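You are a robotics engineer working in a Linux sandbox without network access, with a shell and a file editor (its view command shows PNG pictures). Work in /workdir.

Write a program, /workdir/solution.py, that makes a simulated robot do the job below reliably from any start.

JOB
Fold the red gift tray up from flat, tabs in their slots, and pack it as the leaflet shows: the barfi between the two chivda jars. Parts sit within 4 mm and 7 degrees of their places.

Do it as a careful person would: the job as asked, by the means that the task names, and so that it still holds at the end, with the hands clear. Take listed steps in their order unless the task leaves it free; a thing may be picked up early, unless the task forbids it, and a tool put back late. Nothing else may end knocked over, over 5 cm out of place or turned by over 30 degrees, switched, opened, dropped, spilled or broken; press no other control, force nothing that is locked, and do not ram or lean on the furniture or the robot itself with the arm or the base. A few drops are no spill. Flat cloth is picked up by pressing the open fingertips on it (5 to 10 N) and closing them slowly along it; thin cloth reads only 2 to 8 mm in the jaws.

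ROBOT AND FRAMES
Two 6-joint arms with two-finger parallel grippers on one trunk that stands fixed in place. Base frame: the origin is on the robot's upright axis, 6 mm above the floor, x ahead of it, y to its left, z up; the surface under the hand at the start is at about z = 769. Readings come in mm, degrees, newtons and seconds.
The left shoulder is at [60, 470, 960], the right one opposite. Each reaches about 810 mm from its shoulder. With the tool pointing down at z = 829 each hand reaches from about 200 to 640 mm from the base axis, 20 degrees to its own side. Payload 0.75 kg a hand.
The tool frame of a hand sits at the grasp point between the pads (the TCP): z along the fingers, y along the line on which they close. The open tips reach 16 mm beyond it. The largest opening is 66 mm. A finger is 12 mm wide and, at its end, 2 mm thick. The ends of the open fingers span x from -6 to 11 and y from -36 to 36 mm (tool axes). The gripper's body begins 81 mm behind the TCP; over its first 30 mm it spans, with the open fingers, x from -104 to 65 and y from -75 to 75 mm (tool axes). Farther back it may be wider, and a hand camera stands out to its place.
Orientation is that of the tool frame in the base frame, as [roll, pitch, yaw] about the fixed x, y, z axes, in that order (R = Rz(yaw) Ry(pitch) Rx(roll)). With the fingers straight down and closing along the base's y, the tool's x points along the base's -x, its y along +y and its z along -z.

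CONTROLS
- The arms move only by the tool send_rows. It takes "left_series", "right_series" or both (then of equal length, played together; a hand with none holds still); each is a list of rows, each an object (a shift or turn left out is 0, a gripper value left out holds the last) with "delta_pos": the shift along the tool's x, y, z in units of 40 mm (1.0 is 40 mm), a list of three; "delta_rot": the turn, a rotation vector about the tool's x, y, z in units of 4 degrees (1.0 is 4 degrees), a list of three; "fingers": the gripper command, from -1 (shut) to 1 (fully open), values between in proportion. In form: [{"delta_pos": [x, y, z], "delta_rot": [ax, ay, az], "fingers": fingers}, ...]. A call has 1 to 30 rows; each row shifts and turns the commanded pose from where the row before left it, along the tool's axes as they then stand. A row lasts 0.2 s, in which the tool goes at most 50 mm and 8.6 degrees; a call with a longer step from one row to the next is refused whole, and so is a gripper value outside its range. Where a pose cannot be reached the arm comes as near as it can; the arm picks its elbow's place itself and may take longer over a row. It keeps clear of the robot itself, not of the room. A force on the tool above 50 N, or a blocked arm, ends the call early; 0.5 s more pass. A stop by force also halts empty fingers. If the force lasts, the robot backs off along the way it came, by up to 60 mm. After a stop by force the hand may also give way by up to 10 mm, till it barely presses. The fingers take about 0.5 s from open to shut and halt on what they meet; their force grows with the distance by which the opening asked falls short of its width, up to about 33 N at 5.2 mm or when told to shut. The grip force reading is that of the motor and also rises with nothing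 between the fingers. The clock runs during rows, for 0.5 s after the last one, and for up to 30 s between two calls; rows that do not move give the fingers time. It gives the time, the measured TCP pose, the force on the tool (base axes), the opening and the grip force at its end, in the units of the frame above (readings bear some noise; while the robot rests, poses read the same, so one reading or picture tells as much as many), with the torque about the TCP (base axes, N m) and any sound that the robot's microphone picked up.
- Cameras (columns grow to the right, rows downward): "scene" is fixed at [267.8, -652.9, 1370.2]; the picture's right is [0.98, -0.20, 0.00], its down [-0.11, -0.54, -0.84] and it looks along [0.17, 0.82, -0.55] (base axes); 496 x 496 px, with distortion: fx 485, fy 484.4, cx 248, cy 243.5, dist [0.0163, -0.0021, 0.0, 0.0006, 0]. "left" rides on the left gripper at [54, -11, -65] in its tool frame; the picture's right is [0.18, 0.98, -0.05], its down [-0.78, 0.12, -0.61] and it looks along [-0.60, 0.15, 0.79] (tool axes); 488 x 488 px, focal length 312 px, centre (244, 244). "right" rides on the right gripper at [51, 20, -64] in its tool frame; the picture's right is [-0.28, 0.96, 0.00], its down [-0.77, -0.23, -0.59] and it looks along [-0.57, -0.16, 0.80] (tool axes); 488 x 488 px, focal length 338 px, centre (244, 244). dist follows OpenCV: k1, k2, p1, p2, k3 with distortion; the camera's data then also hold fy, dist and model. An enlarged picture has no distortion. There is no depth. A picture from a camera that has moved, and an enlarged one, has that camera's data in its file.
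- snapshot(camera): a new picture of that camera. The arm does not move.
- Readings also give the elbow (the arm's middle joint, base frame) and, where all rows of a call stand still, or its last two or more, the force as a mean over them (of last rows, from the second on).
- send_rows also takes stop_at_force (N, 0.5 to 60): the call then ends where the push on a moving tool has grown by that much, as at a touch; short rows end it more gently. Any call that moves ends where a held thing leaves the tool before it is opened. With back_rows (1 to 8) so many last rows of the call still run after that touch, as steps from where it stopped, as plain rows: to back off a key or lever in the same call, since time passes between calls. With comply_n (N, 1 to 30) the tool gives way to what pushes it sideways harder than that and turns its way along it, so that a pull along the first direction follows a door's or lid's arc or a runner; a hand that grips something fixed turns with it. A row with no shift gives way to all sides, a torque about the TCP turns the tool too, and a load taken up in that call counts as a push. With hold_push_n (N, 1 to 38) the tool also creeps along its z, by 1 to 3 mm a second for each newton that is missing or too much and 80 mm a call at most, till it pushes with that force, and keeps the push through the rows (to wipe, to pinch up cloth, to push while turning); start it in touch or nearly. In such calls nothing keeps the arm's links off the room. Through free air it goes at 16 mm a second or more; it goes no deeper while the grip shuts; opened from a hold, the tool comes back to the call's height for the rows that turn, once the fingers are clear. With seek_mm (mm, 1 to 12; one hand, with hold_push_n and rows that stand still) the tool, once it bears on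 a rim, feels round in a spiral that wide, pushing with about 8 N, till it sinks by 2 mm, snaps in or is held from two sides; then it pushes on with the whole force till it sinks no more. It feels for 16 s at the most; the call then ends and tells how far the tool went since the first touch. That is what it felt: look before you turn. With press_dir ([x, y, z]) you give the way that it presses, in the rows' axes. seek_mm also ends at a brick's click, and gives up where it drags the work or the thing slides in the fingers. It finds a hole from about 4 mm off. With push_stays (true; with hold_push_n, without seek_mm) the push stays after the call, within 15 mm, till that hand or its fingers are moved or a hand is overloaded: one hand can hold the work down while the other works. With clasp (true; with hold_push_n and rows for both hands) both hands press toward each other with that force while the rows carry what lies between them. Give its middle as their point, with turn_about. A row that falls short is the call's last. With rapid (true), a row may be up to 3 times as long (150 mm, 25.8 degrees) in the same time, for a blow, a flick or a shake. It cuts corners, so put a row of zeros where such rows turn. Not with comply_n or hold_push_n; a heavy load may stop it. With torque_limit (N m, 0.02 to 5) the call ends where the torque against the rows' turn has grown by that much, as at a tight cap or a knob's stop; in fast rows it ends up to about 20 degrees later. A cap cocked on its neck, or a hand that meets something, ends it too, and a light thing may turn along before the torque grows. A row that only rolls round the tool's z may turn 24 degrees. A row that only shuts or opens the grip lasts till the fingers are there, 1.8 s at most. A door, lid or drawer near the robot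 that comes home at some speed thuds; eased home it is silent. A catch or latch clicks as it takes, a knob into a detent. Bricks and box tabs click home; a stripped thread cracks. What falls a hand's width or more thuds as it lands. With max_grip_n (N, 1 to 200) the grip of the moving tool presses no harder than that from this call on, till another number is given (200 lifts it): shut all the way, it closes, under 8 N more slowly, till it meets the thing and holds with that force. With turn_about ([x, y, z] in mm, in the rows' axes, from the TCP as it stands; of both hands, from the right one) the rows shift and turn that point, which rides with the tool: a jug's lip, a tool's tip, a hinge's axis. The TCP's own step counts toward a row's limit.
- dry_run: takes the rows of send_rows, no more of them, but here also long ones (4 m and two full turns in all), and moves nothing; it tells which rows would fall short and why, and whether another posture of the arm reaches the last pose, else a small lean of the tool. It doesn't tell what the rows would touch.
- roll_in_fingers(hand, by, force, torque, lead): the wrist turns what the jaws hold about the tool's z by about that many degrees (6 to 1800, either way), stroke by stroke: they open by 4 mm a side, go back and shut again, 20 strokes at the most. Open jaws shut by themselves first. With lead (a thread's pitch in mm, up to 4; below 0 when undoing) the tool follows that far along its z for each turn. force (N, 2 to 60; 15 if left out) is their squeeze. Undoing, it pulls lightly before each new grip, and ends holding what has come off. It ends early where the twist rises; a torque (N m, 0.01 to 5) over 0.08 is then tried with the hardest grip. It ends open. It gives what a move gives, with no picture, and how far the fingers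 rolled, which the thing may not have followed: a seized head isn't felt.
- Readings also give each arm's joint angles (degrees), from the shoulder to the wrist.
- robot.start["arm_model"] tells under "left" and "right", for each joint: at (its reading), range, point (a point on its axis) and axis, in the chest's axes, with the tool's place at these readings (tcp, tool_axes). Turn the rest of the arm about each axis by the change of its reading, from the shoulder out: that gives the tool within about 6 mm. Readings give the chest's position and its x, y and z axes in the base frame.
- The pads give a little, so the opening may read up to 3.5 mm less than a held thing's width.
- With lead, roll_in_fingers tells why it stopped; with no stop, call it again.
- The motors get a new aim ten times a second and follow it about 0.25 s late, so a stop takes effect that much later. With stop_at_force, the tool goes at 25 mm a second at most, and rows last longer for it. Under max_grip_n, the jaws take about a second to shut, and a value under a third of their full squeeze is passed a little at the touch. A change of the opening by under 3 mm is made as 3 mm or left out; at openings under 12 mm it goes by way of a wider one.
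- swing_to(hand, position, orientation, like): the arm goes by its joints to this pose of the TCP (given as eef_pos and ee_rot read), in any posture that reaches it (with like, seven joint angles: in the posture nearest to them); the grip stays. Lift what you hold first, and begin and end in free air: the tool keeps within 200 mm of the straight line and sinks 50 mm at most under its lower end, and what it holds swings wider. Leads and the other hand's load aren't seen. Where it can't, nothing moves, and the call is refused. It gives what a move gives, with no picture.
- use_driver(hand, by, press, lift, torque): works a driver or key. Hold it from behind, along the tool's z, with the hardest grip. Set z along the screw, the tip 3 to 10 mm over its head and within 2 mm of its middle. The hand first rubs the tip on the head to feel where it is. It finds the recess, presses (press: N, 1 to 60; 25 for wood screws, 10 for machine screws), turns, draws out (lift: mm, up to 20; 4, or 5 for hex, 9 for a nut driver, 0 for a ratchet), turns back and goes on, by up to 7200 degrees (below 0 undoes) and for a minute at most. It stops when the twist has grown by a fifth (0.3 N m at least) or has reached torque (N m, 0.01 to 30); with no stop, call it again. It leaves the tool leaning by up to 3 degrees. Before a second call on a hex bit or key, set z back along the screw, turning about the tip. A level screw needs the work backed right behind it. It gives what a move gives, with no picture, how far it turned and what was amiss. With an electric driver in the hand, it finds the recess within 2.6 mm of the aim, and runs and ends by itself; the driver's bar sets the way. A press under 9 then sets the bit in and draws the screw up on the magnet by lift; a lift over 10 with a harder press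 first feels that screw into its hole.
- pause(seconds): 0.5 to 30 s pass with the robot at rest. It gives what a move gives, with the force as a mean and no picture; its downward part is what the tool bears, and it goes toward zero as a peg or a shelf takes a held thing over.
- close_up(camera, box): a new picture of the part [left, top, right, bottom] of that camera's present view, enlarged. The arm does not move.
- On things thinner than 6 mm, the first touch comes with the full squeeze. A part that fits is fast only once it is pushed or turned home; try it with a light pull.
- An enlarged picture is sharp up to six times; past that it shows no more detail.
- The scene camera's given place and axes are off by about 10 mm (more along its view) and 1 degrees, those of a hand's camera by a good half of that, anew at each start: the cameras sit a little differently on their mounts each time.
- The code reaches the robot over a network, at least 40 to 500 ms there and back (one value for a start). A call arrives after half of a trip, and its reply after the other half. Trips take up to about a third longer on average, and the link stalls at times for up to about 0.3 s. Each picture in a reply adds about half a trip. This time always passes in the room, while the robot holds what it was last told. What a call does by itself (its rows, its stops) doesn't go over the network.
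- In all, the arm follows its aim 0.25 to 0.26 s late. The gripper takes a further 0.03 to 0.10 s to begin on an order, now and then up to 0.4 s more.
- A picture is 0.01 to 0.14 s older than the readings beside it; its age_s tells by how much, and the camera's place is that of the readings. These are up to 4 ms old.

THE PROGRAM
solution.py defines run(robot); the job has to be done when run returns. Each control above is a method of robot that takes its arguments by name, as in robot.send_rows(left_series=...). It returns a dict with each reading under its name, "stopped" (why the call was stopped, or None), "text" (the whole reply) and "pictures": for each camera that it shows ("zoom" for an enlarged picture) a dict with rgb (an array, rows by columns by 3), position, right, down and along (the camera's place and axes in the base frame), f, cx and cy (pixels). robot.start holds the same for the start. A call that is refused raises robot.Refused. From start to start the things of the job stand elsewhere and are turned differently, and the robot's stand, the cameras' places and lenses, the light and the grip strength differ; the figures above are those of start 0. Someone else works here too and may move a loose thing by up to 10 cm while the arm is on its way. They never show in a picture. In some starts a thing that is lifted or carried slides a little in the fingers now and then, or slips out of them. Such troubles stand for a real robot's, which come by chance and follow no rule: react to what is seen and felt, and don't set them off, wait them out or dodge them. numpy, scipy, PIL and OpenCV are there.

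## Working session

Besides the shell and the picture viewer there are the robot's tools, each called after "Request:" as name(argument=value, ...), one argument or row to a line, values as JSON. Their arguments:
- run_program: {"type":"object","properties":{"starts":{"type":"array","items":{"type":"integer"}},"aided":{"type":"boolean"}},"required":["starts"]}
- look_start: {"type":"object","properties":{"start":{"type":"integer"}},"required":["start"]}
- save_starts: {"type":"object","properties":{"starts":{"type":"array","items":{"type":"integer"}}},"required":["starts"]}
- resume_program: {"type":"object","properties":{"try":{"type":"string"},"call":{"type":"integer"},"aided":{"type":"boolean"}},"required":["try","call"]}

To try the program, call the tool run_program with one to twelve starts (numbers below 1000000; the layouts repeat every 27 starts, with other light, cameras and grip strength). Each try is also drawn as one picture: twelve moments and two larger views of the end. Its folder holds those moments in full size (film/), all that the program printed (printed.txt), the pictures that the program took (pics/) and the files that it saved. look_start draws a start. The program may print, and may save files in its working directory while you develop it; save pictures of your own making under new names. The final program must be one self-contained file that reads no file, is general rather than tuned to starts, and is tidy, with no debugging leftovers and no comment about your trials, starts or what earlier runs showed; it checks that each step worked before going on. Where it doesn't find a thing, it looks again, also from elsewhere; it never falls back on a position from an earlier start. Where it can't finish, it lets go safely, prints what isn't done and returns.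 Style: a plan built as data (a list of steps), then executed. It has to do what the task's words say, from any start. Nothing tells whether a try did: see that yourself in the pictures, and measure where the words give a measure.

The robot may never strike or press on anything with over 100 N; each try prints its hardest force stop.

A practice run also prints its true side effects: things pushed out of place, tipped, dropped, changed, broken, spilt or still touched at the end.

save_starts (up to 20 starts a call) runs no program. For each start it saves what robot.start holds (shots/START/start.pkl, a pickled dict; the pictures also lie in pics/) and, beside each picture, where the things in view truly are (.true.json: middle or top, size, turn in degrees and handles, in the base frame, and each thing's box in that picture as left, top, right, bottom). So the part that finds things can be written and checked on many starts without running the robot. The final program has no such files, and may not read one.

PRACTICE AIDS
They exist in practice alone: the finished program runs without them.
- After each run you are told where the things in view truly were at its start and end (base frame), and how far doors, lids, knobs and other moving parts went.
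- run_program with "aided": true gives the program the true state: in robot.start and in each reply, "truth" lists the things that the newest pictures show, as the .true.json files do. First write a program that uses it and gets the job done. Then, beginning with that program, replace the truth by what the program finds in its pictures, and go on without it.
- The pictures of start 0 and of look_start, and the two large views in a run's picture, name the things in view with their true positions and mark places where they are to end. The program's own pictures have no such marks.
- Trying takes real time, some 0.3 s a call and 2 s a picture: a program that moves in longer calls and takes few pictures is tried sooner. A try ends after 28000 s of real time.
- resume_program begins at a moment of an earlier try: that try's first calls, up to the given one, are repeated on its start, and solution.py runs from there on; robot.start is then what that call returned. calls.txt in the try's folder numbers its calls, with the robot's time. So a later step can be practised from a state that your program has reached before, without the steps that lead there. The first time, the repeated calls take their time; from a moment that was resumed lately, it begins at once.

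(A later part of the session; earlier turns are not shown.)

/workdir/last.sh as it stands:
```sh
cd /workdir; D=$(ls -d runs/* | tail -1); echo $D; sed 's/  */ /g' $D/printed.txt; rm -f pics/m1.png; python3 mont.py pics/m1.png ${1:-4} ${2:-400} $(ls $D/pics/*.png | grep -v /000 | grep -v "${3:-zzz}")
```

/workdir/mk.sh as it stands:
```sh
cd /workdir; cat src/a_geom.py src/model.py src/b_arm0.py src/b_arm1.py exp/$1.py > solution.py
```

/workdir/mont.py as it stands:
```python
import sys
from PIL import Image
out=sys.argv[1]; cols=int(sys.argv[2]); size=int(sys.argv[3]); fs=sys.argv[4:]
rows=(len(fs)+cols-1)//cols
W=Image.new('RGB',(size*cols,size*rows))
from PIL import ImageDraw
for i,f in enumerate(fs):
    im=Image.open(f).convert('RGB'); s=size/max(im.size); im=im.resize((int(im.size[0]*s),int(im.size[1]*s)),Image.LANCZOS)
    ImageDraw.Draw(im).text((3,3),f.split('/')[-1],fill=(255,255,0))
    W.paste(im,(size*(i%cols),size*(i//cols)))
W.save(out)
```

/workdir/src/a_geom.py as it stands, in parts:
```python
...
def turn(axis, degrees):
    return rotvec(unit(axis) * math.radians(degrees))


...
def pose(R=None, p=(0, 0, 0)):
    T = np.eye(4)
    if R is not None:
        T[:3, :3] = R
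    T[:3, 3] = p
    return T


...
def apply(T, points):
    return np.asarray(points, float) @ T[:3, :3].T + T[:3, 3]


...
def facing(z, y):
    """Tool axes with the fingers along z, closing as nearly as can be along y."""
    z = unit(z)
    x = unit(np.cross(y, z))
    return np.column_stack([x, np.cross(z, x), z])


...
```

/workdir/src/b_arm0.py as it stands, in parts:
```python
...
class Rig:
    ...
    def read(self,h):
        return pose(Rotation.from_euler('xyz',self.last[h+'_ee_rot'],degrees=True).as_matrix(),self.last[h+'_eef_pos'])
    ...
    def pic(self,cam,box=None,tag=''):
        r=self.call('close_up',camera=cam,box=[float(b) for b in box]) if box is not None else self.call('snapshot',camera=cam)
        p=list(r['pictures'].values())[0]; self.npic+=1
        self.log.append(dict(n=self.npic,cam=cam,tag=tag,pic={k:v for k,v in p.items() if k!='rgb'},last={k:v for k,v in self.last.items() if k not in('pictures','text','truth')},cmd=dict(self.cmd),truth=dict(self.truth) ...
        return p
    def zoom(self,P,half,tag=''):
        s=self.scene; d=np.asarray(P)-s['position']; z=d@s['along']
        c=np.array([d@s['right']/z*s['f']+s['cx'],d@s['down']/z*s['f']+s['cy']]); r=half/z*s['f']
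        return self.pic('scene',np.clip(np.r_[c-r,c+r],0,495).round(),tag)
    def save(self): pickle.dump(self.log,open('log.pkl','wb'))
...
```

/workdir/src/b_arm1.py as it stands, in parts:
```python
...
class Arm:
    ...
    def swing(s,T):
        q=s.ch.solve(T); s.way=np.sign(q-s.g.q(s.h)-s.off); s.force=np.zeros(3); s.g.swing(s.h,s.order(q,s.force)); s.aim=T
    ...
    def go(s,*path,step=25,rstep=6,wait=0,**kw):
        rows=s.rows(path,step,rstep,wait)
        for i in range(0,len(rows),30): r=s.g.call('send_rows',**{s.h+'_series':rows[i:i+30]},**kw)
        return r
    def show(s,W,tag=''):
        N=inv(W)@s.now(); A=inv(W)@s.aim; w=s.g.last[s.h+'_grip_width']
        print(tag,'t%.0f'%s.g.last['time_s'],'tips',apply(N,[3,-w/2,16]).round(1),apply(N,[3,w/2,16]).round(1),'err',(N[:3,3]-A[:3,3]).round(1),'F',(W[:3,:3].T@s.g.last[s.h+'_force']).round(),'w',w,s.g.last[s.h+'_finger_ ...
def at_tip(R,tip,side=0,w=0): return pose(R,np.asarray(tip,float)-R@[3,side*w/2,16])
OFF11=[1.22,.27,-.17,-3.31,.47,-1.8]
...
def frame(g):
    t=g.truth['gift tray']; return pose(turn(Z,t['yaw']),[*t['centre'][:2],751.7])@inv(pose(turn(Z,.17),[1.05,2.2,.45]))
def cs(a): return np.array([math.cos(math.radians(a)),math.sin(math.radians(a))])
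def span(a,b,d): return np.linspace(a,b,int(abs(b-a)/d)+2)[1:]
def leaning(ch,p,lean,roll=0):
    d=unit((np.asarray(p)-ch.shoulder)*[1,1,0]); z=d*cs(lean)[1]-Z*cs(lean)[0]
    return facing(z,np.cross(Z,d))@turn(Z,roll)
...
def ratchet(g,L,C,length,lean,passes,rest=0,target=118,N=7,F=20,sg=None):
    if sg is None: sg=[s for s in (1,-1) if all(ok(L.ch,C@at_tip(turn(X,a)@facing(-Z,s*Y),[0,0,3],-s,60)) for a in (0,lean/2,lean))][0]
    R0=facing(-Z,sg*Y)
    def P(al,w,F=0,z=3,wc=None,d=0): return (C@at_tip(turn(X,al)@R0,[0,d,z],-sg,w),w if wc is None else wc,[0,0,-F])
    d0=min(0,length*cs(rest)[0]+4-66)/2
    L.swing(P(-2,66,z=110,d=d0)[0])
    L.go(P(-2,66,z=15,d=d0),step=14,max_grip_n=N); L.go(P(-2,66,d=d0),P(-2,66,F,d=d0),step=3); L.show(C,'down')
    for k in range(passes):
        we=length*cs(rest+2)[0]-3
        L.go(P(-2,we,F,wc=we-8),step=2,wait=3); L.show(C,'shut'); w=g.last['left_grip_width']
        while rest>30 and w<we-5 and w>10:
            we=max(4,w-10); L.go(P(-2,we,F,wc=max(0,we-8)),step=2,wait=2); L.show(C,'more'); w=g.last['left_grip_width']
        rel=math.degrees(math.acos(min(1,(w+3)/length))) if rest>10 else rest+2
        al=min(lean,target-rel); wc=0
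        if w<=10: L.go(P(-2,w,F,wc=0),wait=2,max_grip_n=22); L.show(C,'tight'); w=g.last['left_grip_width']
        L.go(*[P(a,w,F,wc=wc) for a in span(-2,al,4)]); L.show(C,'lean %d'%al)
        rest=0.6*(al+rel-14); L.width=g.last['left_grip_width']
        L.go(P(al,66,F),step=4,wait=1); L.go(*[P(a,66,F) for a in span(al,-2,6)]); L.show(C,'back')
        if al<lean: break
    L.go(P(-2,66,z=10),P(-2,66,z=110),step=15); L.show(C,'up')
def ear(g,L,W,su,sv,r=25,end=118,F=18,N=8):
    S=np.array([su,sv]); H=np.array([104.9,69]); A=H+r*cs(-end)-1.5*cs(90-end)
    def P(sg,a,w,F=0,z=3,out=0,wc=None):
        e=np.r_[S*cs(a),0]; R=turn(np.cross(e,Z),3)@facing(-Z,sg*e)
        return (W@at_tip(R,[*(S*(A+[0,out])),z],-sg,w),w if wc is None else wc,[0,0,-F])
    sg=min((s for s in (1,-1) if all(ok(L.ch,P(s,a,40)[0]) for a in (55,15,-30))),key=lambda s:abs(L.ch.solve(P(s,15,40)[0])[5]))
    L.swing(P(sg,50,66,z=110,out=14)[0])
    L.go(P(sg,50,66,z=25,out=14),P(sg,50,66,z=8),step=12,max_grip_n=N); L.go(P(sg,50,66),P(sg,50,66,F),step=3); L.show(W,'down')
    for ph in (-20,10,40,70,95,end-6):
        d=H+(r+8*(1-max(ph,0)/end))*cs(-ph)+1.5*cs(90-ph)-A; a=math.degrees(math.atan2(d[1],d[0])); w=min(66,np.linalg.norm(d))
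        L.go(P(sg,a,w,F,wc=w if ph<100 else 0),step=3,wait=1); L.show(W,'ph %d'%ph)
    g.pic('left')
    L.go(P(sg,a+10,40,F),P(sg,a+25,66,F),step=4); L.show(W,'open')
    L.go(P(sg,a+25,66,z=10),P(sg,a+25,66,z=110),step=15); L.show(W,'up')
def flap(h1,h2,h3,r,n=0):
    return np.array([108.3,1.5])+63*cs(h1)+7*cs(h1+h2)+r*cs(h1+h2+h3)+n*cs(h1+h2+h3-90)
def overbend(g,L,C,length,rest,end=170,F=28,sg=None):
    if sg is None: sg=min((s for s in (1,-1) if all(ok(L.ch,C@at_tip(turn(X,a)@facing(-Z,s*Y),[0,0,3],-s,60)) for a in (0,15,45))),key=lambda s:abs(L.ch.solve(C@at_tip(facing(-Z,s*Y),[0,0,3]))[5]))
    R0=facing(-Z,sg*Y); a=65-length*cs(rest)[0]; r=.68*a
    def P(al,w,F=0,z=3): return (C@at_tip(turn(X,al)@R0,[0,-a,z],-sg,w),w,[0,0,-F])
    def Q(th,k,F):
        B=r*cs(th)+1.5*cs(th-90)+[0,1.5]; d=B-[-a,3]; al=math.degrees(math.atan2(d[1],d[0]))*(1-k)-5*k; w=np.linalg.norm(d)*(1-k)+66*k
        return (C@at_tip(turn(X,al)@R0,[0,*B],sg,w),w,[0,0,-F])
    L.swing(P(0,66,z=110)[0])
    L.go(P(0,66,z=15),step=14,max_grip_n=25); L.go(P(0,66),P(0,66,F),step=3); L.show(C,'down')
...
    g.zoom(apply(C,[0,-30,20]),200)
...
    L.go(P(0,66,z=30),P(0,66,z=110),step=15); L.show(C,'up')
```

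```bash
cd /workdir && sh last.sh 3 496 scene
```

```text
runs/018_start11
down t198 tips [ 1.6 21.3 2.6] [ 1.8 -44.7 2.8] err [ 1.7 -0.2 -0.3] F [ 1. 1. 20.] w 66.0 0.1 | [396 155 753] y-89 t0 bw=60 fw=70 lfe=-1
124 t202 tips [ 1.4 -12.3 21.7] [ 1.1 -44.1 2.9] err [ 1. 0.5 -0.4] F [ 8. 12. 24.] w 37.0 0.1 | [396 155 753] y-89 t0 bw=60 fw=123 lfe=-1
138 t203 tips [ 1.2 -15.4 19.7] [ 0.8 -44.5 3.3] err [0.8 1.2 0.6] F [-3. -2. 16.] w 33.4 0.0 | [396 154 753] y-89 t0 bw=60 fw=132 lfe=-1
146 t206 tips [ 4.7 -14. 9.4] [ 5.1 -79.9 13.9] err [ 4.7 5.1 -7.7] F [-6. -7. -4.] w 66.0 0.1 | [424 157 753] y-89 t0 bw=60 fw=73 lfe=-1
168 t208 tips [ 4.7 -17.9 -0. ] [ 4.7 -83.8 4.5] err [ 4.4 5.3 -8.7] F [6. 8. 7.] w 66.0 0.0 | [424 157 753] y-89 t0 bw=60 fw=73 lfe=-1
168 t209 tips [ 4.7 -17.9 -0. ] [ 4.7 -83.8 4.5] err [ 4.4 5.3 -8.7] F [ 2. 4. 14.] w 66.0 0.1 | [424 157 753] y-89 t0 bw=60 fw=73 lfe=-1
back t213 tips [ 0.4 5.3 25.9] [ 0.6 -60.4 31.7] err [ 0.5 -0.4 0.6] F [-7. -7. -4.] w 66.0 0.0 | [425 157 753] y-89 t0 bw=60 fw=73 lfe=-1 rfe=-1
up t215 tips [ -0.2 22.6 111.1] [ -0.1 -43.4 111.2] err [-0.1 1.1 1.2] F [-1. -0. -5.] w 66.0 0.1 | [425 157 753] y-89 t0 bw=60 fw=73 lfe=-1 rfe=-1
down t221 tips [ -2.5 -33.8 2.3] [-2.2 32.2 2.2] err [-2.4 0.6 -0.7] F [-4. -6. 25.] w 66.0 0.1 | [425 157 753] y-89 t0 bw=60 fw=73 lfe=-1 rfe=-1
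124 t224 tips [ -3.4 -34.2 3.4] [-4.7 -8.9 18.1] err [-4. 0.6 0.4] F [ 3. 5. 12.] w 29.3 1.5 | [423 157 753] y-88 t0 bw=117 fw=73 lfe=-1 rfe=-1
138 t226 tips [ -3. -33.5 3.6] [ -3.8 -11.5 16.2] err [-3.4 1.4 0.8] F [-4. -2. 13.] w 25.4 4.2 | [422 157 753] y-88 t0 bw=122 fw=73 lfe=-1 rfe=-1
146 t228 tips [ -3.1 -84.1 10.5] [ -3.3 -18.5 3.7] err [-3. -3.3 -9.2] F [-6. -9. 3.] w 66.0 0.1 | [383 158 753] y-90 t0 bw=67 fw=72 lfe=-1 rfe=-1
168 t231 tips [ -3.9 -84.7 5.8] [ -4.1 -19.5 -0.6] err [-3.8 -0.8 -7.3] F [ 2. 3. 11.] w 65.5 0.0 | [383 158 753] y-90 t0 bw=67 fw=72 lfe=-1 rfe=-1
168 t232 tips [ -3.7 -84.1 6. ] [ -4.2 -19. -0.2] err [-3.9 -0.3 -6.9] F [ 1. 3. 17.] w 65.4 0.0 | [383 158 753] y-90 t0 bw=67 fw=72 lfe=-1 rfe=-1
back t236 tips [ 0.1 -60.8 25.2] [-0.1 4.9 19. ] err [-0. 0.2 -0.7] F [ -7. -10. 2.] w 66.0 0.1 | [383 158 753] y-90 t0 bw=67 fw=72 lfe=-1 rfe=-1
up t238 tips [ -0.8 -33.6 109.8] [ -1.5 32.4 109.8] err [-1.1 0.9 -0.2] F [ 1. 0. -4.] w 66.0 0.0 | [383 158 753] y-90 t0 bw=67 fw=72 lfe=-1 rfe=-1
 
```

```bash
cd /workdir && python3 - <<'E'
s=open('src/b_arm1.py').read()
i=s.index("    L.go(*[Q(t,0,F) for t in span(124,138,3)])")
s=s[:i]+'''    for t0,t1 in ((135,150),(150,160),(160,end)):
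        L.go(*[Q(t,0,F) for t in span(t0,t1,3)]); L.show(C,t1)
    g.zoom(apply(C,[0,-30,20]),200)
    L.go(*[Q(t,0,F) for t in span(end,135,6)]); L.go(P(0,66,F),step=3); L.show(C,'back')
    L.go(P(0,66,z=30),P(0,66,z=110),step=15); L.show(C,'up')
'''
s=s.replace("r=.55*a","r=.68*a").replace("L.go(Q(124,0,F),step=2,rstep=3); L.show(C,124)","L.go(P(5,a+4,F),Q(135,0,F),step=2,rstep=3); L.show(C,135)").replace("end=168,F=22","end=170,F=28").replace("for a in (0,15,35))),key","for a in (0,15,45))),key")
open('src/b_arm1.py','w').write(s)
E
cat > exp/e13.py <<'E'
def run(robot):
    g=Rig(robot); g.scene=g.pic('scene')
    L=Arm(g,'left',OFF11)
    for k in range(2):
        overbend(g,L,frame(g)@pose(turn(Z,180),[0,-69,0]),63,g.truth['front wall']['now']); g.pic('scene')
    for k in range(2):
        overbend(g,L,frame(g)@pose(None,[0,69,0]),63,g.truth['back wall']['now']); g.pic('scene')
    g.save(); print(' '*2500)
E
sh mk.sh e13
```

```text
(no output)
```

Request:
resume_program(
  try="015_start11",
  call=85,
  aided=true,
)

```text
start 11: the program ran to its end; ended at 283 s after 49 calls; force stops 0; side effects: none; picture: runs/019_start11/film.png
truly, at the start (base frame, mm): gift tray middle [406.0, 153.0, 753.0], turned -93.0 degrees; barfi pack middle [543.0, -216.0, 777.0], turned -152.0 degrees; chivda jar middle [364.0, -210.0, 787.0], turned 124.0 degrees; chivda jar middle [440.0, -227.0, 787.0], turned -78.0 degrees; snack board middle [441.0, -240.0, 757.0], turned -86.0 degrees; gift tray front wall middle [305.0, 157.0, 753.0], turned to 0.0 degrees (shut 90.0, open 0.0); gift tray right front ear middle [301.0, 21.0, 753.0], turned to 0.0 degrees (shut 90.0, open 0.0); gift tray right outer wall middle [400.0, 13.0, 753.0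], turned to 0.0 degrees (shut 90.0, open 0.0); gift tray right inner wall middle [397.0, -56.0, 753.0], turned to 0.0 degrees (shut 90.0, open 0.0); gift tray right wall top middle [398.0, -22.0, 753.0], turned to 0.0 degrees (shut 90.0, open 0.0); gift tray left front ear middle [313.0, 293.0, 753.0], turned to 0.0 degrees (shut 90.0, open 0.0); gift tray back wall middle [506.0, 148.0, 753.0], turned to 0.0 degrees (shut 90.0, open 0.0); gift tray right back ear middle [499.0, 12.0, 753.0], turned to 0.0 degrees (shut 90.0, open 0.0); gift tray left outer wall middle [412.0, 292.0, 753.0], turned to 0.0 degrees (shut 90.0, open 0.0); gift tray left wall top middle [414.0, 327.0, 753.0], turned to 0.0 degrees (shut 90.0, open 0.0); gift tray left inner wall middle [415.0, 362.0, 753.0], turned to 0.0 degrees (shut 90.0, open 0.0)
truly, at the end (base frame, mm): gift tray middle [342.0, 162.0, 753.0], turned -87.0 degrees; barfi pack middle [543.0, -216.0, 777.0], turned -152.0 degrees; chivda jar middle [364.0, -210.0, 787.0], turned 124.0 degrees; chivda jar middle [440.0, -227.0, 787.0], turned -78.0 degrees; gift tray back wall middle [423.0, 166.0, 783.0], turned to 67.2 degrees (shut 90.0, open 0.0); gift tray right back ear middle [430.0, 30.0, 781.0], turned to -0.0 degrees (shut 90.0, open 0.0); gift tray left back ear middle [415.0, 302.0, 781.0], turned to -0.2 degrees (shut 90.0, open 0.0); gift tray front wall middle [271.0, 158.0, 785.0], turned to 86.7 degrees (shut 90.0, open 0.0); gift tray right outer wall middle [349.0, 22.0, 753.0], turned to 0.0 degrees (shut 90.0, open 0.0); gift tray left outer wall middle [334.0, 302.0, 753.0], turned to 0.1 degrees (shut 90.0, open 0.0); gift tray right wall top middle [351.0, -13.0, 753.0], turned to -0.0 degrees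 (shut 90.0, open 0.0); gift tray right front ear middle [267.0, 24.0, 783.0], turned to -20.2 degrees (shut 90.0, open 0.0); gift tray left wall top middle [333.0, 336.0, 753.0], turned to -0.0 degrees (shut 90.0, open 0.0); gift tray left front ear middle [253.0, 291.0, 783.0], turned to -20.2 degrees (shut 90.0, open 0.0); gift tray right inner wall middle [353.0, -47.0, 753.0], turned to -0.0 degrees (shut 90.0, open 0.0); gift tray left inner wall middle [331.0, 371.0, 753.0], turned to -0.0 degrees (shut 90.0, open 0.0)
truly, parts that move: gift tray front wall turns from 90 (shut) to 0 (open) degrees: 0 at the start, 0 to 151.8 on the way, 86.7 at the end; gift tray right front ear turns from 90 (shut) to 0 (open) degrees: 0 at the start, -37.4 to 0 on the way, -20.2 at the end; gift tray right outer wall turns from 90 (shut) to 0 (open) degrees: 0 at the start, 0 to 0.1 on the way, 0 at the end; gift tray right inner wall turns from 90 (shut) to 0 (open) degrees: 0 at the start, 0 to 0 on the way, -0 at the end; gift tray right wall top turns from 90 (shut) to 0 (open) degrees: 0 at the start, 0 to 0 on the way, -0 at the end; gift tray left front ear turns from 90 (shut) to 0 (open) degrees: 0 at the start, -37.4 to 0 on the way, -20.2 at the end; gift tray back wall turns from 90 (shut) to 0 (open) degrees: 0 at the start, 0 to 117 on the way, 67.2 at the end; gift tray right back ear turns from 90 (shut) to 0 (open) degrees: 0 at the start, -0.1 to 0 on the way, -0 at the end
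```

```bash
cd /workdir && sh last.sh 3 496 scene
```

```text
runs/019_start11
down t198 tips [ 1.5 21.4 2.6] [ 1.7 -44.4 2.9] err [ 1.5 -0.3 -0.3] F [-3. -3. 26.] w 65.8 0.1 | [396 155 753] y-89 t0 bw=60 fw=70 lfe=-1
135 t203 tips [ 0.9 -21.4 22.7] [ 0.5 -45.1 3.3] err [ 0.3 -0.6 -0.2] F [ 6. 13. 30.] w 30.7 0.1 | [396 154 753] y-89 t0 bw=60 fw=135 lfe=-4
150 t205 tips [ 0.8 -24.4 19.4] [ 0.2 -45.2 3.9] err [0.1 0.3 1.4] F [-2. -0. 22.] w 26.0 7.6 | [397 154 753] y-89 t0 bw=60 fw=143 lfe=-17
160 t206 tips [ 0.6 -25.6 17.7] [ 0.3 -45. 6.1] err [0.1 0.9 3.9] F [-1. -1. 25.] w 22.6 8.7 | [397 154 753] y-89 t0 bw=60 fw=147 lfe=-22
170 t208 tips [ 0.5 -25.8 18.3] [ 0.2 -44.1 11.9] err [0.2 1.9 9.5] F [-1. -2. 31.] w 19.4 17.1 | [397 154 753] y-89 t0 bw=60 fw=146 lfe=-25
back t213 tips [ 2. 17.9 2.5] [ 2.3 -48.1 2.9] err [ 2.2 -3.9 -0.3] F [-5. -7. 11.] w 66.0 0.5 | [391 157 753] y-89 t0 bw=59 fw=85 lfe=-9 rfe=-9
up t215 tips [ -1.1 20.8 111.1] [ -0.4 -45. 111.4] err [-0.7 -0.9 1.3] F [ 1. -1. -5.] w 65.8 0.1 | [388 159 753] y-89 t0 bw=59 fw=85 lfe=-9 rfe=-9
down t220 tips [1.4 5.3 2.6] [ 1.3 -60.1 2.8] err [ 1.4 -0.4 -0.3] F [-1. 0. 28.] w 65.4 0.0 | [390 159 753] y-89 t0 bw=59 fw=85 lfe=-9 rfe=-9
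135 t224 tips [ 1.2 -30. 30.4] [ 0.6 -62.3 3.6] err [ 0.5 -1.9 0.1] F [ 7. 12. 29.] w 41.9 0.1 | [392 158 753] y-89 t0 bw=57 fw=134 lfe=-9 rfe=-9
150 t226 tips [ 1.2 -36.4 23. ] [ 0.6 -62.8 3.4] err [ 0.6 -1.9 0.4] F [-5. -5. 19.] w 32.8 5.0 | [392 158 753] y-89 t0 bw=55 fw=147 lfe=-27 rfe=-27
160 t228 tips [ 0.8 -37.6 21.9] [ 0.4 -62. 7.5] err [ 0.3 -0.5 4.9] F [-1. -1. 24.] w 28.3 7.8 | [392 158 753] y-89 t0 bw=55 fw=149 lfe=-30 rfe=-30
170 t229 tips [ 1.1 -38.1 20.6] [ 0.7 -60.8 12.9] err [ 0.9 0.7 10.3] F [ 0. -2. 29.] w 23.9 6.9 | [392 158 753] y-89 t0 bw=55 fw=151 lfe=-36 rfe=-36
back t234 tips [1.2 2.9 2.9] [ 1.2 -63.1 3.3] err [ 1.3 -3.1 0.1] F [-6. -7. 12.] w 66.0 0.0 | [391 159 753] y-89 t0 bw=55 fw=89 lfe=-20 rfe=-20
up t237 tips [ 0.3 5.4 110.8] [ 0.8 -60.6 111.2] err [ 0.6 -0.6 1. ] F [ 1. -0. -5.] w 66.0 0.1 | [387 162 753] y-89 t0 bw=55 fw=89 lfe=-20 rfe=-20
down t242 tips [ -0.9 -28.2 3. ] [-1.3 37.8 2.7] err [-1.2 0.9 -0.2] F [ 5. 6. 27.] w 66.0 0.1 | [370 160 753] y-88 t0 bw=47 fw=88 lfe=-20 rfe=-20
135 t247 tips [ -2.5 -28.2 4.1] [ -3.4 -13.1 16.3] err [-3. 0.6 0.7] F [ 0. 2. 28.] w 19.4 0.1 | [370 161 753] y-88 t0 bw=114 fw=88 lfe=-20 rfe=-20
150 t249 tips [ -2.5 -28.2 3.9] [ -3.1 -15.3 13.4] err [-2.8 1.2 1. ] F [-3. -1. 18.] w 16.1 0.1 | [370 161 753] y-88 t0 bw=115 fw=88 lfe=-20 rfe=-20
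160 t251 tips [ -2.9 -28.3 3.1] [ -3.4 -17.6 9.3] err [-3.1 0.9 0.1] F [-5. -4. 16.] w 12.4 0.2 | [370 161 753] y-88 t0 bw=113 fw=88 lfe=-20 rfe=-20
170 t252 tips [ -2.4 -28.1 3.2] [ -2.6 -17.2 6.9] err [-2.4 1.6 0.4] F [-5. -5. 25.] w 11.5 3.6 | [370 161 753] y-88 t0 bw=105 fw=88 lfe=-20 rfe=-20
back t258 tips [ -2.5 -30. 2.9] [-2.8 36. 1.9] err [-2.8 -0.7 -0.6] F [-4. -6. 24.] w 66.0 0.0 | [367 161 753] y-88 t0 bw=65 fw=88 lfe=-20 rfe=-20
up t260 tips [ -2.4 -26.2 109.5] [ -2.5 39.8 109.5] err [-2.5 2.8 -0.5] F [ 1. 1. -5.] w 66.0 0.2 | [367 162 753] y-88 t0 bw=65 fw=88 lfe=-20 rfe=-20
down t265 tips [ -0.8 -39.3 2.8] [-0.9 26.5 2.8] err [-0.8 -0.9 -0.2] F [ 2. 3. 25.] w 65.8 0.1 | [345 161 753] y-88 t0 bw=51 fw=88 lfe=-20 rfe=-20
135 t270 tips [ -0.9 -38. 3.7] [ -2.2 -16.7 21.4] err [-1.5 0.9 0.8] F [-1. 2. 31.] w 27.7 0.1 | [346 161 753] y-88 t0 bw=112 fw=88 lfe=-20 rfe=-20
150 t272 tips [ -1.8 -37.3 3.7] [ -2.5 -21.5 15.6] err [-2.2 1.1 0.4] F [-4. -2. 18.] w 19.8 0.1 | [346 161 753] y-88 t0 bw=117 fw=86 lfe=-20 rfe=-20
160 t274 tips [ -1.4 -37.6 3.5] [ -2. -23.2 12.1] err [-1.8 1.1 0.6] F [-3. -2. 17.] w 16.7 0.0 | [346 161 753] y-88 t0 bw=114 fw=86 lfe=-20 rfe=-20
170 t275 tips [ -1.8 -36.6 2.9] [ -2.1 -22.1 7.9] err [-1.9 2.8 0.2] F [-4. -2. 24.] w 15.4 4.8 | [346 161 753] y-88 t0 bw=109 fw=86 lfe=-20 rfe=-20
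back t281 tips [ -1. -39.2 3. ] [-1.5 26.8 2.6] err [-1.3 -0.6 -0.2] F [-6. -7. 27.] w 66.0 0.5 | [342 161 753] y-87 t0 bw=67 fw=86 lfe=-20 rfe=-20
up t283 tips [ -0.4 -37.7 109.5] [ -0.6 28.1 109.3] err [-0.6 0.7 -0.6] F [ 1. -1. -5.] w 65.8 0.1 | [342 162 753] y-87 t0 bw=67 fw=86 lfe=-20 rfe=-20
 
```

```bash
cd /workdir && python3 - <<'E'
s=open('src/b_arm1.py').read()
s=s.replace("a=65-length*cs(rest)[0]; r=.68*a","a=67-length*cs(rest)[0]; r=.58*a").replace("end=170,F=28","end=160,F=28")
s=s.replace("def P(al,w,F=0,z=3): return (C@at_tip(turn(X,al)@R0,[0,-a,z],-sg,w),w,[0,0,-F])","def P(al,w,F=0,z=3,o=0): return (C@at_tip(turn(X,al)@R0,[0,o-a,z],-sg,w),w,[0,0,-F])")
s=s.replace("L.swing(P(0,66,z=110)[0])\n    L.go(P(0,66,z=15),step=14,max_grip_n=25)","L.swing(P(0,66,z=110,o=18)[0])\n    L.go(P(0,66,z=12,o=18),P(0,66,z=8),step=12,max_grip_n=25)")
s=s.replace("((135,150),(150,160),(160,end))","((135,148),(148,end))").replace("L.go(P(0,66,z=30),P(0,66,z=110),step=15); L.show(C,'up')","L.go(P(0,66,z=8),P(0,66,z=12,o=15),P(0,66,z=110,o=15),step=15); L.show(C,'up')")
s=s.replace("for ph in (-20,10,40,70,95,end-6):","for ph in (10,40,70,95,115,end-6):").replace("wc=w if ph<100 else 0","wc=w if ph<end-10 else 0").replace("r=25,end=118,F=18","r=38,end=135,F=25").replace("P(sg,50,","P(sg,42,").replace("(55,15,-30)","(45,0,-45)")
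s=s.replace("d=H+(r+8*(1-max(ph,0)/end))*cs(-ph)","d=H+min(r,27+ph/4)*cs(-ph)")
s+='''
def roll(g,L,W,h3=15):
    def P(tip,al=0,w=66,F=(0,0),side=1,wc=None):
        return (W@at_tip(turn(Y,al)@facing(-Z,-X),[-tip[0],0,tip[1]],side,w),w if wc is None else wc,W[:3,:3]@[-F[0],0,F[1]])
    L.swing(P((260,100),-30)[0])
    L.go(P((260,5),-30),P((226,5),-30),step=10,max_grip_n=30); L.show(W,'in'); t0=0
    for t in (30,60,75,90):
        L.go(*[P(flap(a,.2*a,h3+.2*a,45,4),-30+a/3) for a in span(t0,t,4)]); t0=t; g.pic('scene'); L.show(W,t)
    p0=126+h3
    def T(a,r=45): return flap(92,(a-90)*.4,(a-90)*.6,r,1)
    for ps in (160,180,195):
        L.go(*[P(T(a),F=3*cs(a+90)) for a in span(p0,ps,5)]); p0=ps; L.show(W,ps)
    g.zoom(apply(W,[-80,0,40]),130); g.pic('scene'); F=4*cs(285)
    L.go(P(T(195),0,0,F),step=4); L.show(W,'shut')
    L.go(P(T(195),25,0,F),P(T(195),25,66,F,-1),step=4); L.show(W,'open')
    for ps in (215,230,245,260,270):
        L.go(*[P(T(a,42),max(0,25*(230-a)/35),min(66,max(112-T(a,42)[0],66-(a-215)*1.5)),5*cs(a+90)*[0,1],-1) for a in span(p0,ps,5)]); p0=ps; L.show(W,ps)
    L.go((L.aim,0),wait=5); L.show(W,'click')
    g.zoom(apply(W,[-80,0,40]),130); g.pic('scene')
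    L.go((L.aim,40),wait=3); L.show(W,'open')
    L.go(pose(None,[0,0,120])@L.aim); L.show(W,'up'); g.zoom(apply(W,[-80,0,40]),130); g.pic('left')
'''
open('src/b_arm1.py','w').write(s)
E
cat > exp/e14.py <<'E'
def run(robot):
    g=Rig(robot); g.scene=g.pic('scene')
    L=Arm(g,'left',OFF11); R=Arm(g,'right',[0]*6)
    for k in range(2):
        overbend(g,L,frame(g)@pose(None,[0,69,0]),63,g.truth['back wall']['now']); g.pic('scene')
    ear(g,L,frame(g),-1,-1); g.pic('scene')
    ear(g,L,frame(g),-1,1); g.pic('scene')
    ratchet(g,L,frame(g)@pose(turn(Z,90),[-178.2,0,0]),61,45,1); g.pic('scene'); W=frame(g)
    p=apply(W,[130,0,3]); Q=leaning(R.ch,p,30)
    R.swing(at_tip(Q,p+[0,0,100])); R.go((at_tip(Q,p+[0,0,20]),60),step=12); R.go((at_tip(Q,p+[0,0,8]),60),(at_tip(Q,p+[0,0,8]),60,[0,0,-20]),step=4); R.show(W,'R')
    roll(g,L,W)
    g.save(); print(' '*2500)
E
sh mk.sh e14; sed -n 94,100p runs/019_start11/calls.txt; head -14 runs/019_start11/calls.txt
```

```text
94 207.9 s close_up
95 210.1 s send_rows
96 212.9 s send_rows
97 215.2 s send_rows
98 215.4 s snapshot
99 216.4 s swing_to
100 218.5 s send_rows
1 1.1 s swing_to
2 1.3 s snapshot
3 3.8 s swing_to
4 5.9 s send_rows
5 7.7 s send_rows
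6 9.3 s send_rows
7 13.2 s send_rows
8 14.6 s send_rows
9 17.3 s send_rows
10 19.4 s send_rows
11 23.1 s send_rows
12 24.4 s send_rows
13 27.1 s send_rows
14 29.6 s send_rows
```

Request:
resume_program(
  try="019_start11",
  call=98,
  aided=true,
)

```text
start 11: the program ran to its end; ended at 364 s after 90 calls; force stops 0; side effects: gift right side is still touched; picture: runs/020_start11/film.png
truly, at the start (base frame, mm): gift tray middle [406.0, 153.0, 753.0], turned -93.0 degrees; barfi pack middle [543.0, -216.0, 777.0], turned -152.0 degrees; chivda jar middle [364.0, -210.0, 787.0], turned 124.0 degrees; chivda jar middle [440.0, -227.0, 787.0], turned -78.0 degrees; snack board middle [441.0, -240.0, 757.0], turned -86.0 degrees; gift tray front wall middle [305.0, 157.0, 753.0], turned to 0.0 degrees (shut 90.0, open 0.0); gift tray right front ear middle [301.0, 21.0, 753.0], turned to 0.0 degrees (shut 90.0, open 0.0); gift tray right outer wall middle [400.0, 13.0, 753.0], turned to 0.0 degrees (shut 90.0, open 0.0); gift tray right inner wall middle [397.0, -56.0, 753.0], turned to 0.0 degrees (shut 90.0, open 0.0); gift tray right wall top middle [398.0, -22.0, 753.0], turned to 0.0 degrees (shut 90.0, open 0.0); gift tray left front ear middle [313.0, 293.0, 753.0], turned to 0.0 degrees (shut 90.0, open 0.0); gift tray back wall middle [506.0, 148.0, 753.0], turned to 0.0 degrees (shut 90.0, open 0.0); gift tray right back ear middle [499.0, 12.0, 753.0], turned to 0.0 degrees (shut 90.0, open 0.0); gift tray left outer wall middle [412.0, 292.0, 753.0], turned to 0.0 degrees (shut 90.0, open 0.0); gift tray left wall top middle [414.0, 327.0, 753.0], turned to 0.0 degrees (shut 90.0, open 0.0); gift tray left inner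 wall middle [415.0, 362.0, 753.0], turned to 0.0 degrees (shut 90.0, open 0.0)
truly, at the end (base frame, mm): gift tray middle [396.0, 112.0, 753.0], turned -87.0 degrees; barfi pack middle [543.0, -216.0, 777.0], turned -152.0 degrees; chivda jar middle [364.0, -210.0, 787.0], turned 124.0 degrees; chivda jar middle [440.0, -227.0, 787.0], turned -78.0 degrees; gift tray right outer wall middle [404.0, -28.0, 753.0], turned to -0.0 degrees (shut 90.0, open 0.0); gift tray right wall top middle [406.0, -63.0, 753.0], turned to 0.3 degrees (shut 90.0, open 0.0); gift tray right inner wall middle [408.0, -97.0, 754.0], turned to 0.0 degrees (shut 90.0, open 0.0); gift tray right front ear middle [325.0, -28.0, 783.0], turned to -9.7 degrees (shut 90.0, open 0.0); gift tray right back ear middle [477.0, -20.0, 783.0], turned to 0.0 degrees (shut 90.0, open 0.0); gift tray left inner wall middle [389.0, 243.0, 830.0], turned to 70.8 degrees (shut 90.0, open 0.0); gift tray left wall top middle [388.0, 263.0, 804.0], turned to 12.6 degrees (shut 90.0, open 0.0); gift tray left back ear middle [433.0, 224.0, 788.0], turned to 79.8 degrees (shut 90.0, open 0.0); gift tray left front ear middle [347.0, 220.0, 788.0], turned to 79.8 degrees (shut 90.0, open 0.0); gift tray left outer wall middle [389.0, 241.0, 777.0], turned to 49.2 degrees (shut 90.0, open 0.0); gift tray front wall middle [322.0, 108.0, 785.0], turned to 81.2 degrees (shut 90.0, open 0.0); gift tray back wall middle [470.0, 116.0, 785.0], turned to 81.2 degrees (shut 90.0, open 0.0)
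truly, parts that move: gift tray front wall turns from 90 (shut) to 0 (open) degrees: 0 at the start, 0 to 147 on the way, 81.2 at the end; gift tray right front ear turns from 90 (shut) to 0 (open) degrees: 0 at the start, -9.8 to 0 on the way, -9.7 at the end; gift tray right outer wall turns from 90 (shut) to 0 (open) degrees: 0 at the start, 0 to 0.2 on the way, -0 at the end; gift tray right inner wall turns from 90 (shut) to 0 (open) degrees: 0 at the start, 0 to 0 on the way, 0 at the end; gift tray right wall top turns from 90 (shut) to 0 (open) degrees: 0 at the start, 0 to 0.3 on the way, 0.3 at the end; gift tray left front ear turns from 90 (shut) to 0 (open) degrees: 0 at the start, -25.1 to 131.5 on the way, 79.8 at the end; gift tray back wall turns from 90 (shut) to 0 (open) degrees: 0 at the start, 0 to 142.9 on the way, 81.2 at the end; gift tray right back ear turns from 90 (shut) to 0 (open) degrees: 0 at the start, -11.9 to 0 on the way, 0 at the end
```

```bash
cd /workdir && sh last.sh 3 496 scene | sed 's/err \[[^]]*\] //'
```

```text
runs/020_start11
down t222 tips [ 0.7 -35.8 2.9] [ 0.1 29.5 2.7] F [-2. -2. 27.] w 65.3 0.1 | [388 159 753] y-89 t0 bw=59 fw=85 lfe=-9
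135 t226 tips [ -1.4 -37.2 3.3] [ -2.7 -14.5 17.2] F [ 3. 4. 18.] w 26.6 3.0 | [386 160 753] y-88 t0 bw=130 fw=82 lfe=-9
148 t228 tips [ -0.9 -35.5 4.5] [ -1.8 -15. 15.8] F [-4. -3. 16.] w 23.4 4.2 | [386 160 753] y-88 t0 bw=135 fw=82 lbe=-1 lfe=-9 rbe=-1
160 t229 tips [ -1.4 -33.4 5.7] [ -1.9 -14.8 13.4] F [-6. -5. 28.] w 20.2 5.0 | [386 160 753] y-88 t0 bw=137 fw=82 lbe=-3 lfe=-9 rbe=-3
back t235 tips [ -1.5 -36.8 2.8] [-2.3 29.2 2. ] F [-4. -6. 24.] w 66.0 0.1 | [382 161 753] y-88 t0 bw=78 fw=82 lfe=-9 rfe=-9
up t238 tips [ 0.9 -18.9 110.9] [ 0.7 47.1 110.7] F [ 1. 0. -6.] w 66.0 0.0 | [382 161 753] y-88 t0 bw=78 fw=82 lfe=-9 rfe=-9
down t243 tips [ -2. -53.5 2.4] [-2.3 12.1 2.4] F [-1. 3. 27.] w 65.6 0.1 | [382 161 753] y-88 t0 bw=78 fw=82 lfe=-9 rfe=-9
135 t247 tips [ -2.3 -54.6 3.8] [ -4.5 -20.2 25.6] F [ 4. 6. 17.] w 40.7 0.0 | [381 162 753] y-88 t0 bw=131 fw=73 lfe=-9 rfe=-9
148 t249 tips [ -3. -53.3 4.5] [ -4.3 -23.9 21.1] F [-6. -3. 17.] w 33.8 4.9 | [380 162 753] y-88 t0 bw=140 fw=71 lbe=-7 lfe=-9 rbe=-7 rfe=-9
160 t250 tips [ -2.7 -50.5 8.1] [ -3.7 -23.6 19.5] F [-9. -8. 31.] w 29.3 5.4 | [380 162 753] y-88 t0 bw=142 fw=71 lbe=-11 lfe=-9 rbe=-11 rfe=-9
back t255 tips [ -2. -55.3 2.9] [-2.5 10.7 2. ] F [-5. -5. 24.] w 66.0 0.1 | [378 162 753] y-88 t0 bw=82 fw=71 lfe=-9 rfe=-9
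up t258 tips [ 0. -38.9 109. ] [ -0. 27.1 108.8] F [ 1. -0. -5.] w 66.0 0.1 | [378 162 753] y-88 t0 bw=82 fw=71 lfe=-9 rfe=-9
down t265 tips [-75.3 -41.5 2.8] [-124. -84.8 5.7] F [-1. -1. 25.] w 65.2 0.1 | [387 154 753] y-93 t0 bw=82 fw=72 lfe=-7 rfe=-9
ph 10 t267 tips [-76.4 -40.9 3.1] [-134. -64.2 6.4] F [-3. -5. 21.] w 62.2 0.0 | [387 154 753] y-93 t0 bw=82 fw=84 lfe=12 rfe=-9
ph 40 t268 tips [-77. -42.3 3.3] [-133.6 -46. 6.2] F [-3. -6. 22.] w 56.8 0.1 | [379 151 753] y-98 t0 bw=82 fw=81 lfe=39 rfe=-9
ph 70 t270 tips [-78.5 -41.8 3.3] [-122.6 -32.9 5.9] F [-5. -4. 22.] w 45.1 0.1 | [379 151 753] y-98 t0 bw=82 fw=77 lfe=67 rfe=-9
ph 95 t272 tips [-79.7 -40.5 3.6] [-105.1 -28.9 5.1] F [-4. -1. 23.] w 28.0 0.1 | [379 152 753] y-98 t0 bw=82 fw=73 lfe=92 rfe=-9
ph 115 t274 tips [-81. -40.2 2.7] [-93.7 -31.4 3.6] F [-6. -4. 25.] w 15.4 0.2 | [379 152 753] y-98 t0 bw=82 fw=70 lfe=119 rfe=-9
ph 129 t275 tips [-81. -39.9 2.9] [-88. -33.6 3.4] F [-3. 2. 28.] w 9.4 16.4 | [379 152 753] y-98 t0 bw=82 fw=69 lfe=131 rfe=-9
open t278 tips [-70.8 -48.4 3.6] [-133.8 -28.8 6.4] F [ 7. 2. 12.] w 66.0 0.1 | [376 146 753] y-95 t0 bw=82 fw=69 lfe=69 rfe=-9
up t280 tips [-77.1 -40.9 111.1] [-140.2 -22.1 114.5] F [ 1. -0. -6.] w 66.0 0.0 | [377 148 753] y-95 t0 bw=82 fw=69 lfe=69 rfe=-9
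down t286 tips [-78.5 42. 2.6] [-127.5 85.6 5.9] F [ 1. 7. 25.] w 65.6 0.0 | [376 148 753] y-95 t0 bw=82 fw=69 lbe=1 lfe=69 rfe=-9
ph 10 t287 tips [-77.8 41.2 2.7] [-135.8 63.9 5.7] F [ 1. 4. 13.] w 62.4 0.0 | [378 147 753] y-93 t0 bw=94 fw=69 lbe=18 lfe=69 rfe=-9
ph 40 t289 tips [-77.8 41.7 3.2] [-134. 44.8 5.9] F [ 1. 5. 12.] w 56.3 0.0 | [383 145 753] y-90 t0 bw=90 fw=69 lbe=47 lfe=69 rfe=-9
ph 70 t291 tips [-79.3 40.3 2.6] [-122.7 30.6 5.1] F [-2. 1. 16.] w 44.5 0.1 | [383 146 753] y-90 t0 bw=85 fw=69 lbe=74 lfe=69 rfe=-9
ph 95 t292 tips [-77.7 43. 3.2] [-102.5 31.3 4.7] F [-3. -5. 25.] w 27.4 0.0 | [389 143 753] y-87 t0 bw=81 fw=69 lbe=98 lfe=69 rfe=-9
ph 115 t294 tips [-77. 42.8 3.1] [-91.6 32.6 4.2] F [-3. -4. 24.] w 17.8 0.1 | [389 143 753] y-87 t0 bw=79 fw=69 lbe=113 lfe=68 rfe=-9
ph 129 t295 tips [-78.1 42.2 2.6] [-81.1 39.5 2.9] F [-5. -7. 21.] w 4.0 21.0 | [389 144 753] y-86 t0 bw=78 fw=69 lbe=132 lfe=68 rfe=-9
open t298 tips [-74.1 43.9 2.7] [-136.9 24.2 5.3] F [ 6. 7. 11.] w 65.9 1.3 | [386 141 753] y-90 t0 bw=77 fw=69 lbe=68 lfe=68 rfe=-9
up t300 tips [-77.3 43.6 111.4] [-139.8 24.4 114.9] F [ 1. -0. -6.] w 65.5 0.1 | [384 144 753] y-90 t0 bw=77 fw=69 lbe=68 lfe=68 rfe=-9
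down t306 tips [-0.8 0.7 2.8] [-0.9 66.2 0.4] F [-0. 0. 24.] w 65.5 0.1 | [384 144 753] y-90 t0 bw=77 fw=69 lbe=68 lfe=68 rfe=-9
shut t307 tips [-1. 1. 2.9] [-1.1 60.8 0.9] F [-6. 5. 24.] w 59.8 9.3 | [385 144 753] y-90 t0 bw=77 fw=69 lbe=68 lfe=68 rfe=-9
STOPPED stopped in row 12 (left hand): the held thing left the tool; the commanded pose is now the measured one
EXTRA {'stopped in row 12 (left hand)': 'the held thing left the tool; the commanded pose is now the measured one'}
lean 45 t312 tips [-3.4 9.2 6.6] [-3.8 22. 18.6] F [ 2. -3. -1.] w 17.6 0.1 | [393 123 753] y-87 t0 bw=87 fw=76 lbe=67 lfe=65 liw=6 lwt=-2 rfe=-9
back t315 tips [-2.4 1.4 3.4] [-2.2 67.3 1.5] F [ 4. -3. 2.] w 65.9 0.0 | [396 111 754] y-87 t0 bw=83 fw=75 lbe=64 lfe=63 liw=3 lwt=-3 rfe=-9
up t318 tips [ 3.4 1.7 116.7] [ 3. 67.5 114.2] F [-0. -0. -6.] w 65.8 0.1 | [395 112 754] y-87 t0 bw=83 fw=75 lbe=64 lfe=63 liw=7 lwt=-1 rfe=-9
R t324 tips [147.9 21.4 10.6] [111.2 -24.7 9.7] F [-4. 4. 18.] w 58.9 0.1 | [396 112 754] y-87 t0 bw=83 fw=75 lbe=64 lfe=63 liw=7 lwt=-1 rfe=-9
in t329 tips [-179.6 4.8 36.2] [-237.1 3.6 3.8] F [-9. -7. 4.] w 66.0 0.3 | [396 112 754] y-87 t0 bw=83 fw=75 lbe=64 lfe=63 liw=6 lwt=-1 rfe=-9
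30 t332 tips [-140.6 4.5 96.8] [-202.7 4.2 74.4] F [-3. 2. -4.] w 66.0 0.7 | [396 111 754] y-87 t0 bw=83 fw=75 lbe=64 lfe=63 liw=30 low=16 lwt=14 rfe=-9
60 t334 tips [-79.3 4.6 119.9] [-144.4 3.7 108.6] F [-8. -5. 2.] w 66.0 1.4 | [396 111 753] y-87 t0 bw=74 fw=75 lbe=72 lfe=72 liw=41 low=45 lwt=16 rfe=-9
75 t336 tips [-44. 4.9 117.2] [-109.8 4.3 111.4] F [-7. -5. 2.] w 66.0 0.4 | [396 111 753] y-87 t0 bw=74 fw=75 lbe=78 lfe=79 liw=47 low=59 lwt=16 rfe=-9
90 t338 tips [-10.2 4.6 105.3] [-76.1 4.4 105.3] F [-7. -5. 3.] w 65.9 0.2 | [396 111 753] y-87 t0 bw=74 fw=75 lbe=85 lfe=85 liw=50 low=76 lwt=16 rfe=-9
160 t339 tips [ 6.6 3.8 86.5] [-59.3 3.7 86.1] F [-5. -3. 3.] w 65.9 0.3 | [396 111 753] y-87 t0 bw=74 fw=75 lbe=87 lfe=87 liw=66 low=82 lwt=17 rfe=-9
180 t341 tips [ 9.4 3.9 68.2] [-56.4 3.8 68.2] F [1. 2. 5.] w 65.8 0.0 | [396 111 753] y-87 t0 bw=74 fw=75 lbe=87 lfe=87 liw=83 low=83 lwt=17 rfe=-9
195 t343 tips [11.7 3.4 63.3] [-53.6 3.5 62.3] F [ 6. 4. 12.] w 65.3 0.0 | [396 111 753] y-87 t0 bw=74 fw=75 lbe=92 lfe=88 liw=93 low=86 lwt=10 rfe=-9
shut t346 tips [-56.2 -0.4 57.8] [-56.2 -0.4 57.8] F [11. 6. -1.] w 0.0 22.9 | [396 111 753] y-87 t0 bw=75 fw=75 lbe=88 lfe=88 liw=95 low=87 lwt=13 rfe=-9
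open t349 tips [-56.4 -2.1 55.5] [-116.3 -1.9 83.3] F [10. 6. -3.] w 66.0 0.3 | [396 111 753] y-87 t0 bw=76 fw=76 lbe=88 lfe=88 liw=97 low=87 lwt=12 rfe=-9
215 t351 tips [-58.1 -1.6 52. ] [-123.2 -1.5 63. ] F [8. 5. 5.] w 66.0 0.3 | [396 111 753] y-87 t0 bw=76 fw=76 lbe=89 lfe=89 liw=104 low=88 lwt=9 rfe=-9
230 t352 tips [-67. -1.7 45. ] [-110.4 -1.4 44.6] F [5. 0. 8.] w 43.4 0.0 | [396 112 753] y-87 t0 bw=77 fw=77 lbe=91 lfe=91 liw=111 low=90 lwt=13 rfe=-9
245 t354 tips [-73.4 -0.9 43.8] [-109.6 -0.9 43.2] F [-1. -4. 31.] w 36.2 28.5 | [396 112 753] y-87 t0 bw=77 fw=77 lbe=89 lfe=89 liw=114 low=89 lwt=15 rfe=-9
260 t355 tips [-75.6 -0.6 43.4] [-109.2 -0.5 42.7] F [-1. -6. 29.] w 33.6 26.6 | [396 112 753] y-87 t0 bw=78 fw=78 lbe=89 lfe=89 liw=116 low=89 lwt=17 rfe=-9
270 t357 tips [-81.1 -0.6 43.1] [-109.4 -0.5 42.2] F [ 2. -4. 22.] w 28.3 29.2 | [396 112 753] y-87 t0 bw=79 fw=79 lbe=89 lfe=89 liw=117 low=89 lwt=22 rfe=-9
click t360 tips [-86.6 -0.7 42.4] [-109.4 -0.6 41.8] F [-2. -8. 22.] w 22.8 25.3 | [396 112 753] y-87 t0 bw=80 fw=80 lbe=89 lfe=89 liw=118 low=89 lwt=29 rfe=-9
open t362 tips [-80.5 0.2 33.5] [-120.6 0.4 32.6] F [ 2. -0. 6.] w 40.1 0.5 | [397 112 753] y-87 t0 bw=81 fw=81 lbe=89 lfe=89 liw=120 low=89 lwt=27 rfe=-9
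up t363 tips [-87.3 0.2 145.4] [-127.1 0.3 145.4] F [ 0. 0. -5.] w 39.8 0.0 | [396 112 753] y-87 t0 bw=81 fw=81 lbe=79 lfe=79 liw=70 low=49 lwt=12 rfe=-9
 
```

```bash
cd /workdir && cat >> src/b_arm1.py <<'E'
def tuck(g,L,W,h):
    def P(tip,w=66,F=(0,0),wc=None):
        return (W@at_tip(facing(-Z,-X),[-tip[0],0,tip[1]],-1,w),w if wc is None else wc,W[:3,:3]@[-F[0],0,F[1]])
    h=np.array(h,float); h1=np.array([90,15,75.])
    L.swing(P(flap(*h,50,30))[0])
    L.go(*[P(flap(*(h+(h1-h)*t),48,1)) for t in span(0,1,.1)],max_grip_n=200); L.show(W,'flat')
    def T(a,r=50): return flap(90,15+(a-180)*.5,75+(a-180)*.5,r,1)
    L.go(*[P(T(a),F=(0,-5)) for a in span(180,215,5)]); L.show(W,215)
    for k in range(5):
        w=g.last['left_grip_width']
        if k==0: L.go(P((T(220)[0],36),110-T(220)[0],F=(0,-8)),step=3); w=g.last['left_grip_width']; L.show(W,'near')
        z=max(14,67-math.sqrt(52**2-max(0,w-22)**2))
        L.go(P((110-w+10,z),w-10,F=(0,-8),wc=0),step=2,wait=8); L.show(W,'squeeze'); w=g.last['left_grip_width']
        if w<11: break
        L.go(P((110-w-2,z),w+4,F=(0,-5)),wait=2); L.show(W,'ease')
    print(g.last['text'][:300])
    g.zoom(apply(W,[-80,0,40]),130); g.pic('scene')
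    L.go((L.aim,40),wait=3); L.show(W,'open')
    L.go(pose(None,[0,0,120])@L.aim); L.show(W,'up'); g.zoom(apply(W,[-80,0,40]),130); g.pic('left')
E
cat > exp/e15.py <<'E'
def run(robot):
    g=Rig(robot); g.scene=g.pic('scene')
    L=Arm(g,'left',OFF11); t=g.truth
    tuck(g,L,frame(g),[t['left '+k]['now'] for k in ('outer wall','wall top','inner wall')])
    g.save(); print(' '*2500)
E
sh mk.sh e15; tail -1 runs/020_start11/calls.txt
```

```text
188 363.9 s snapshot
```

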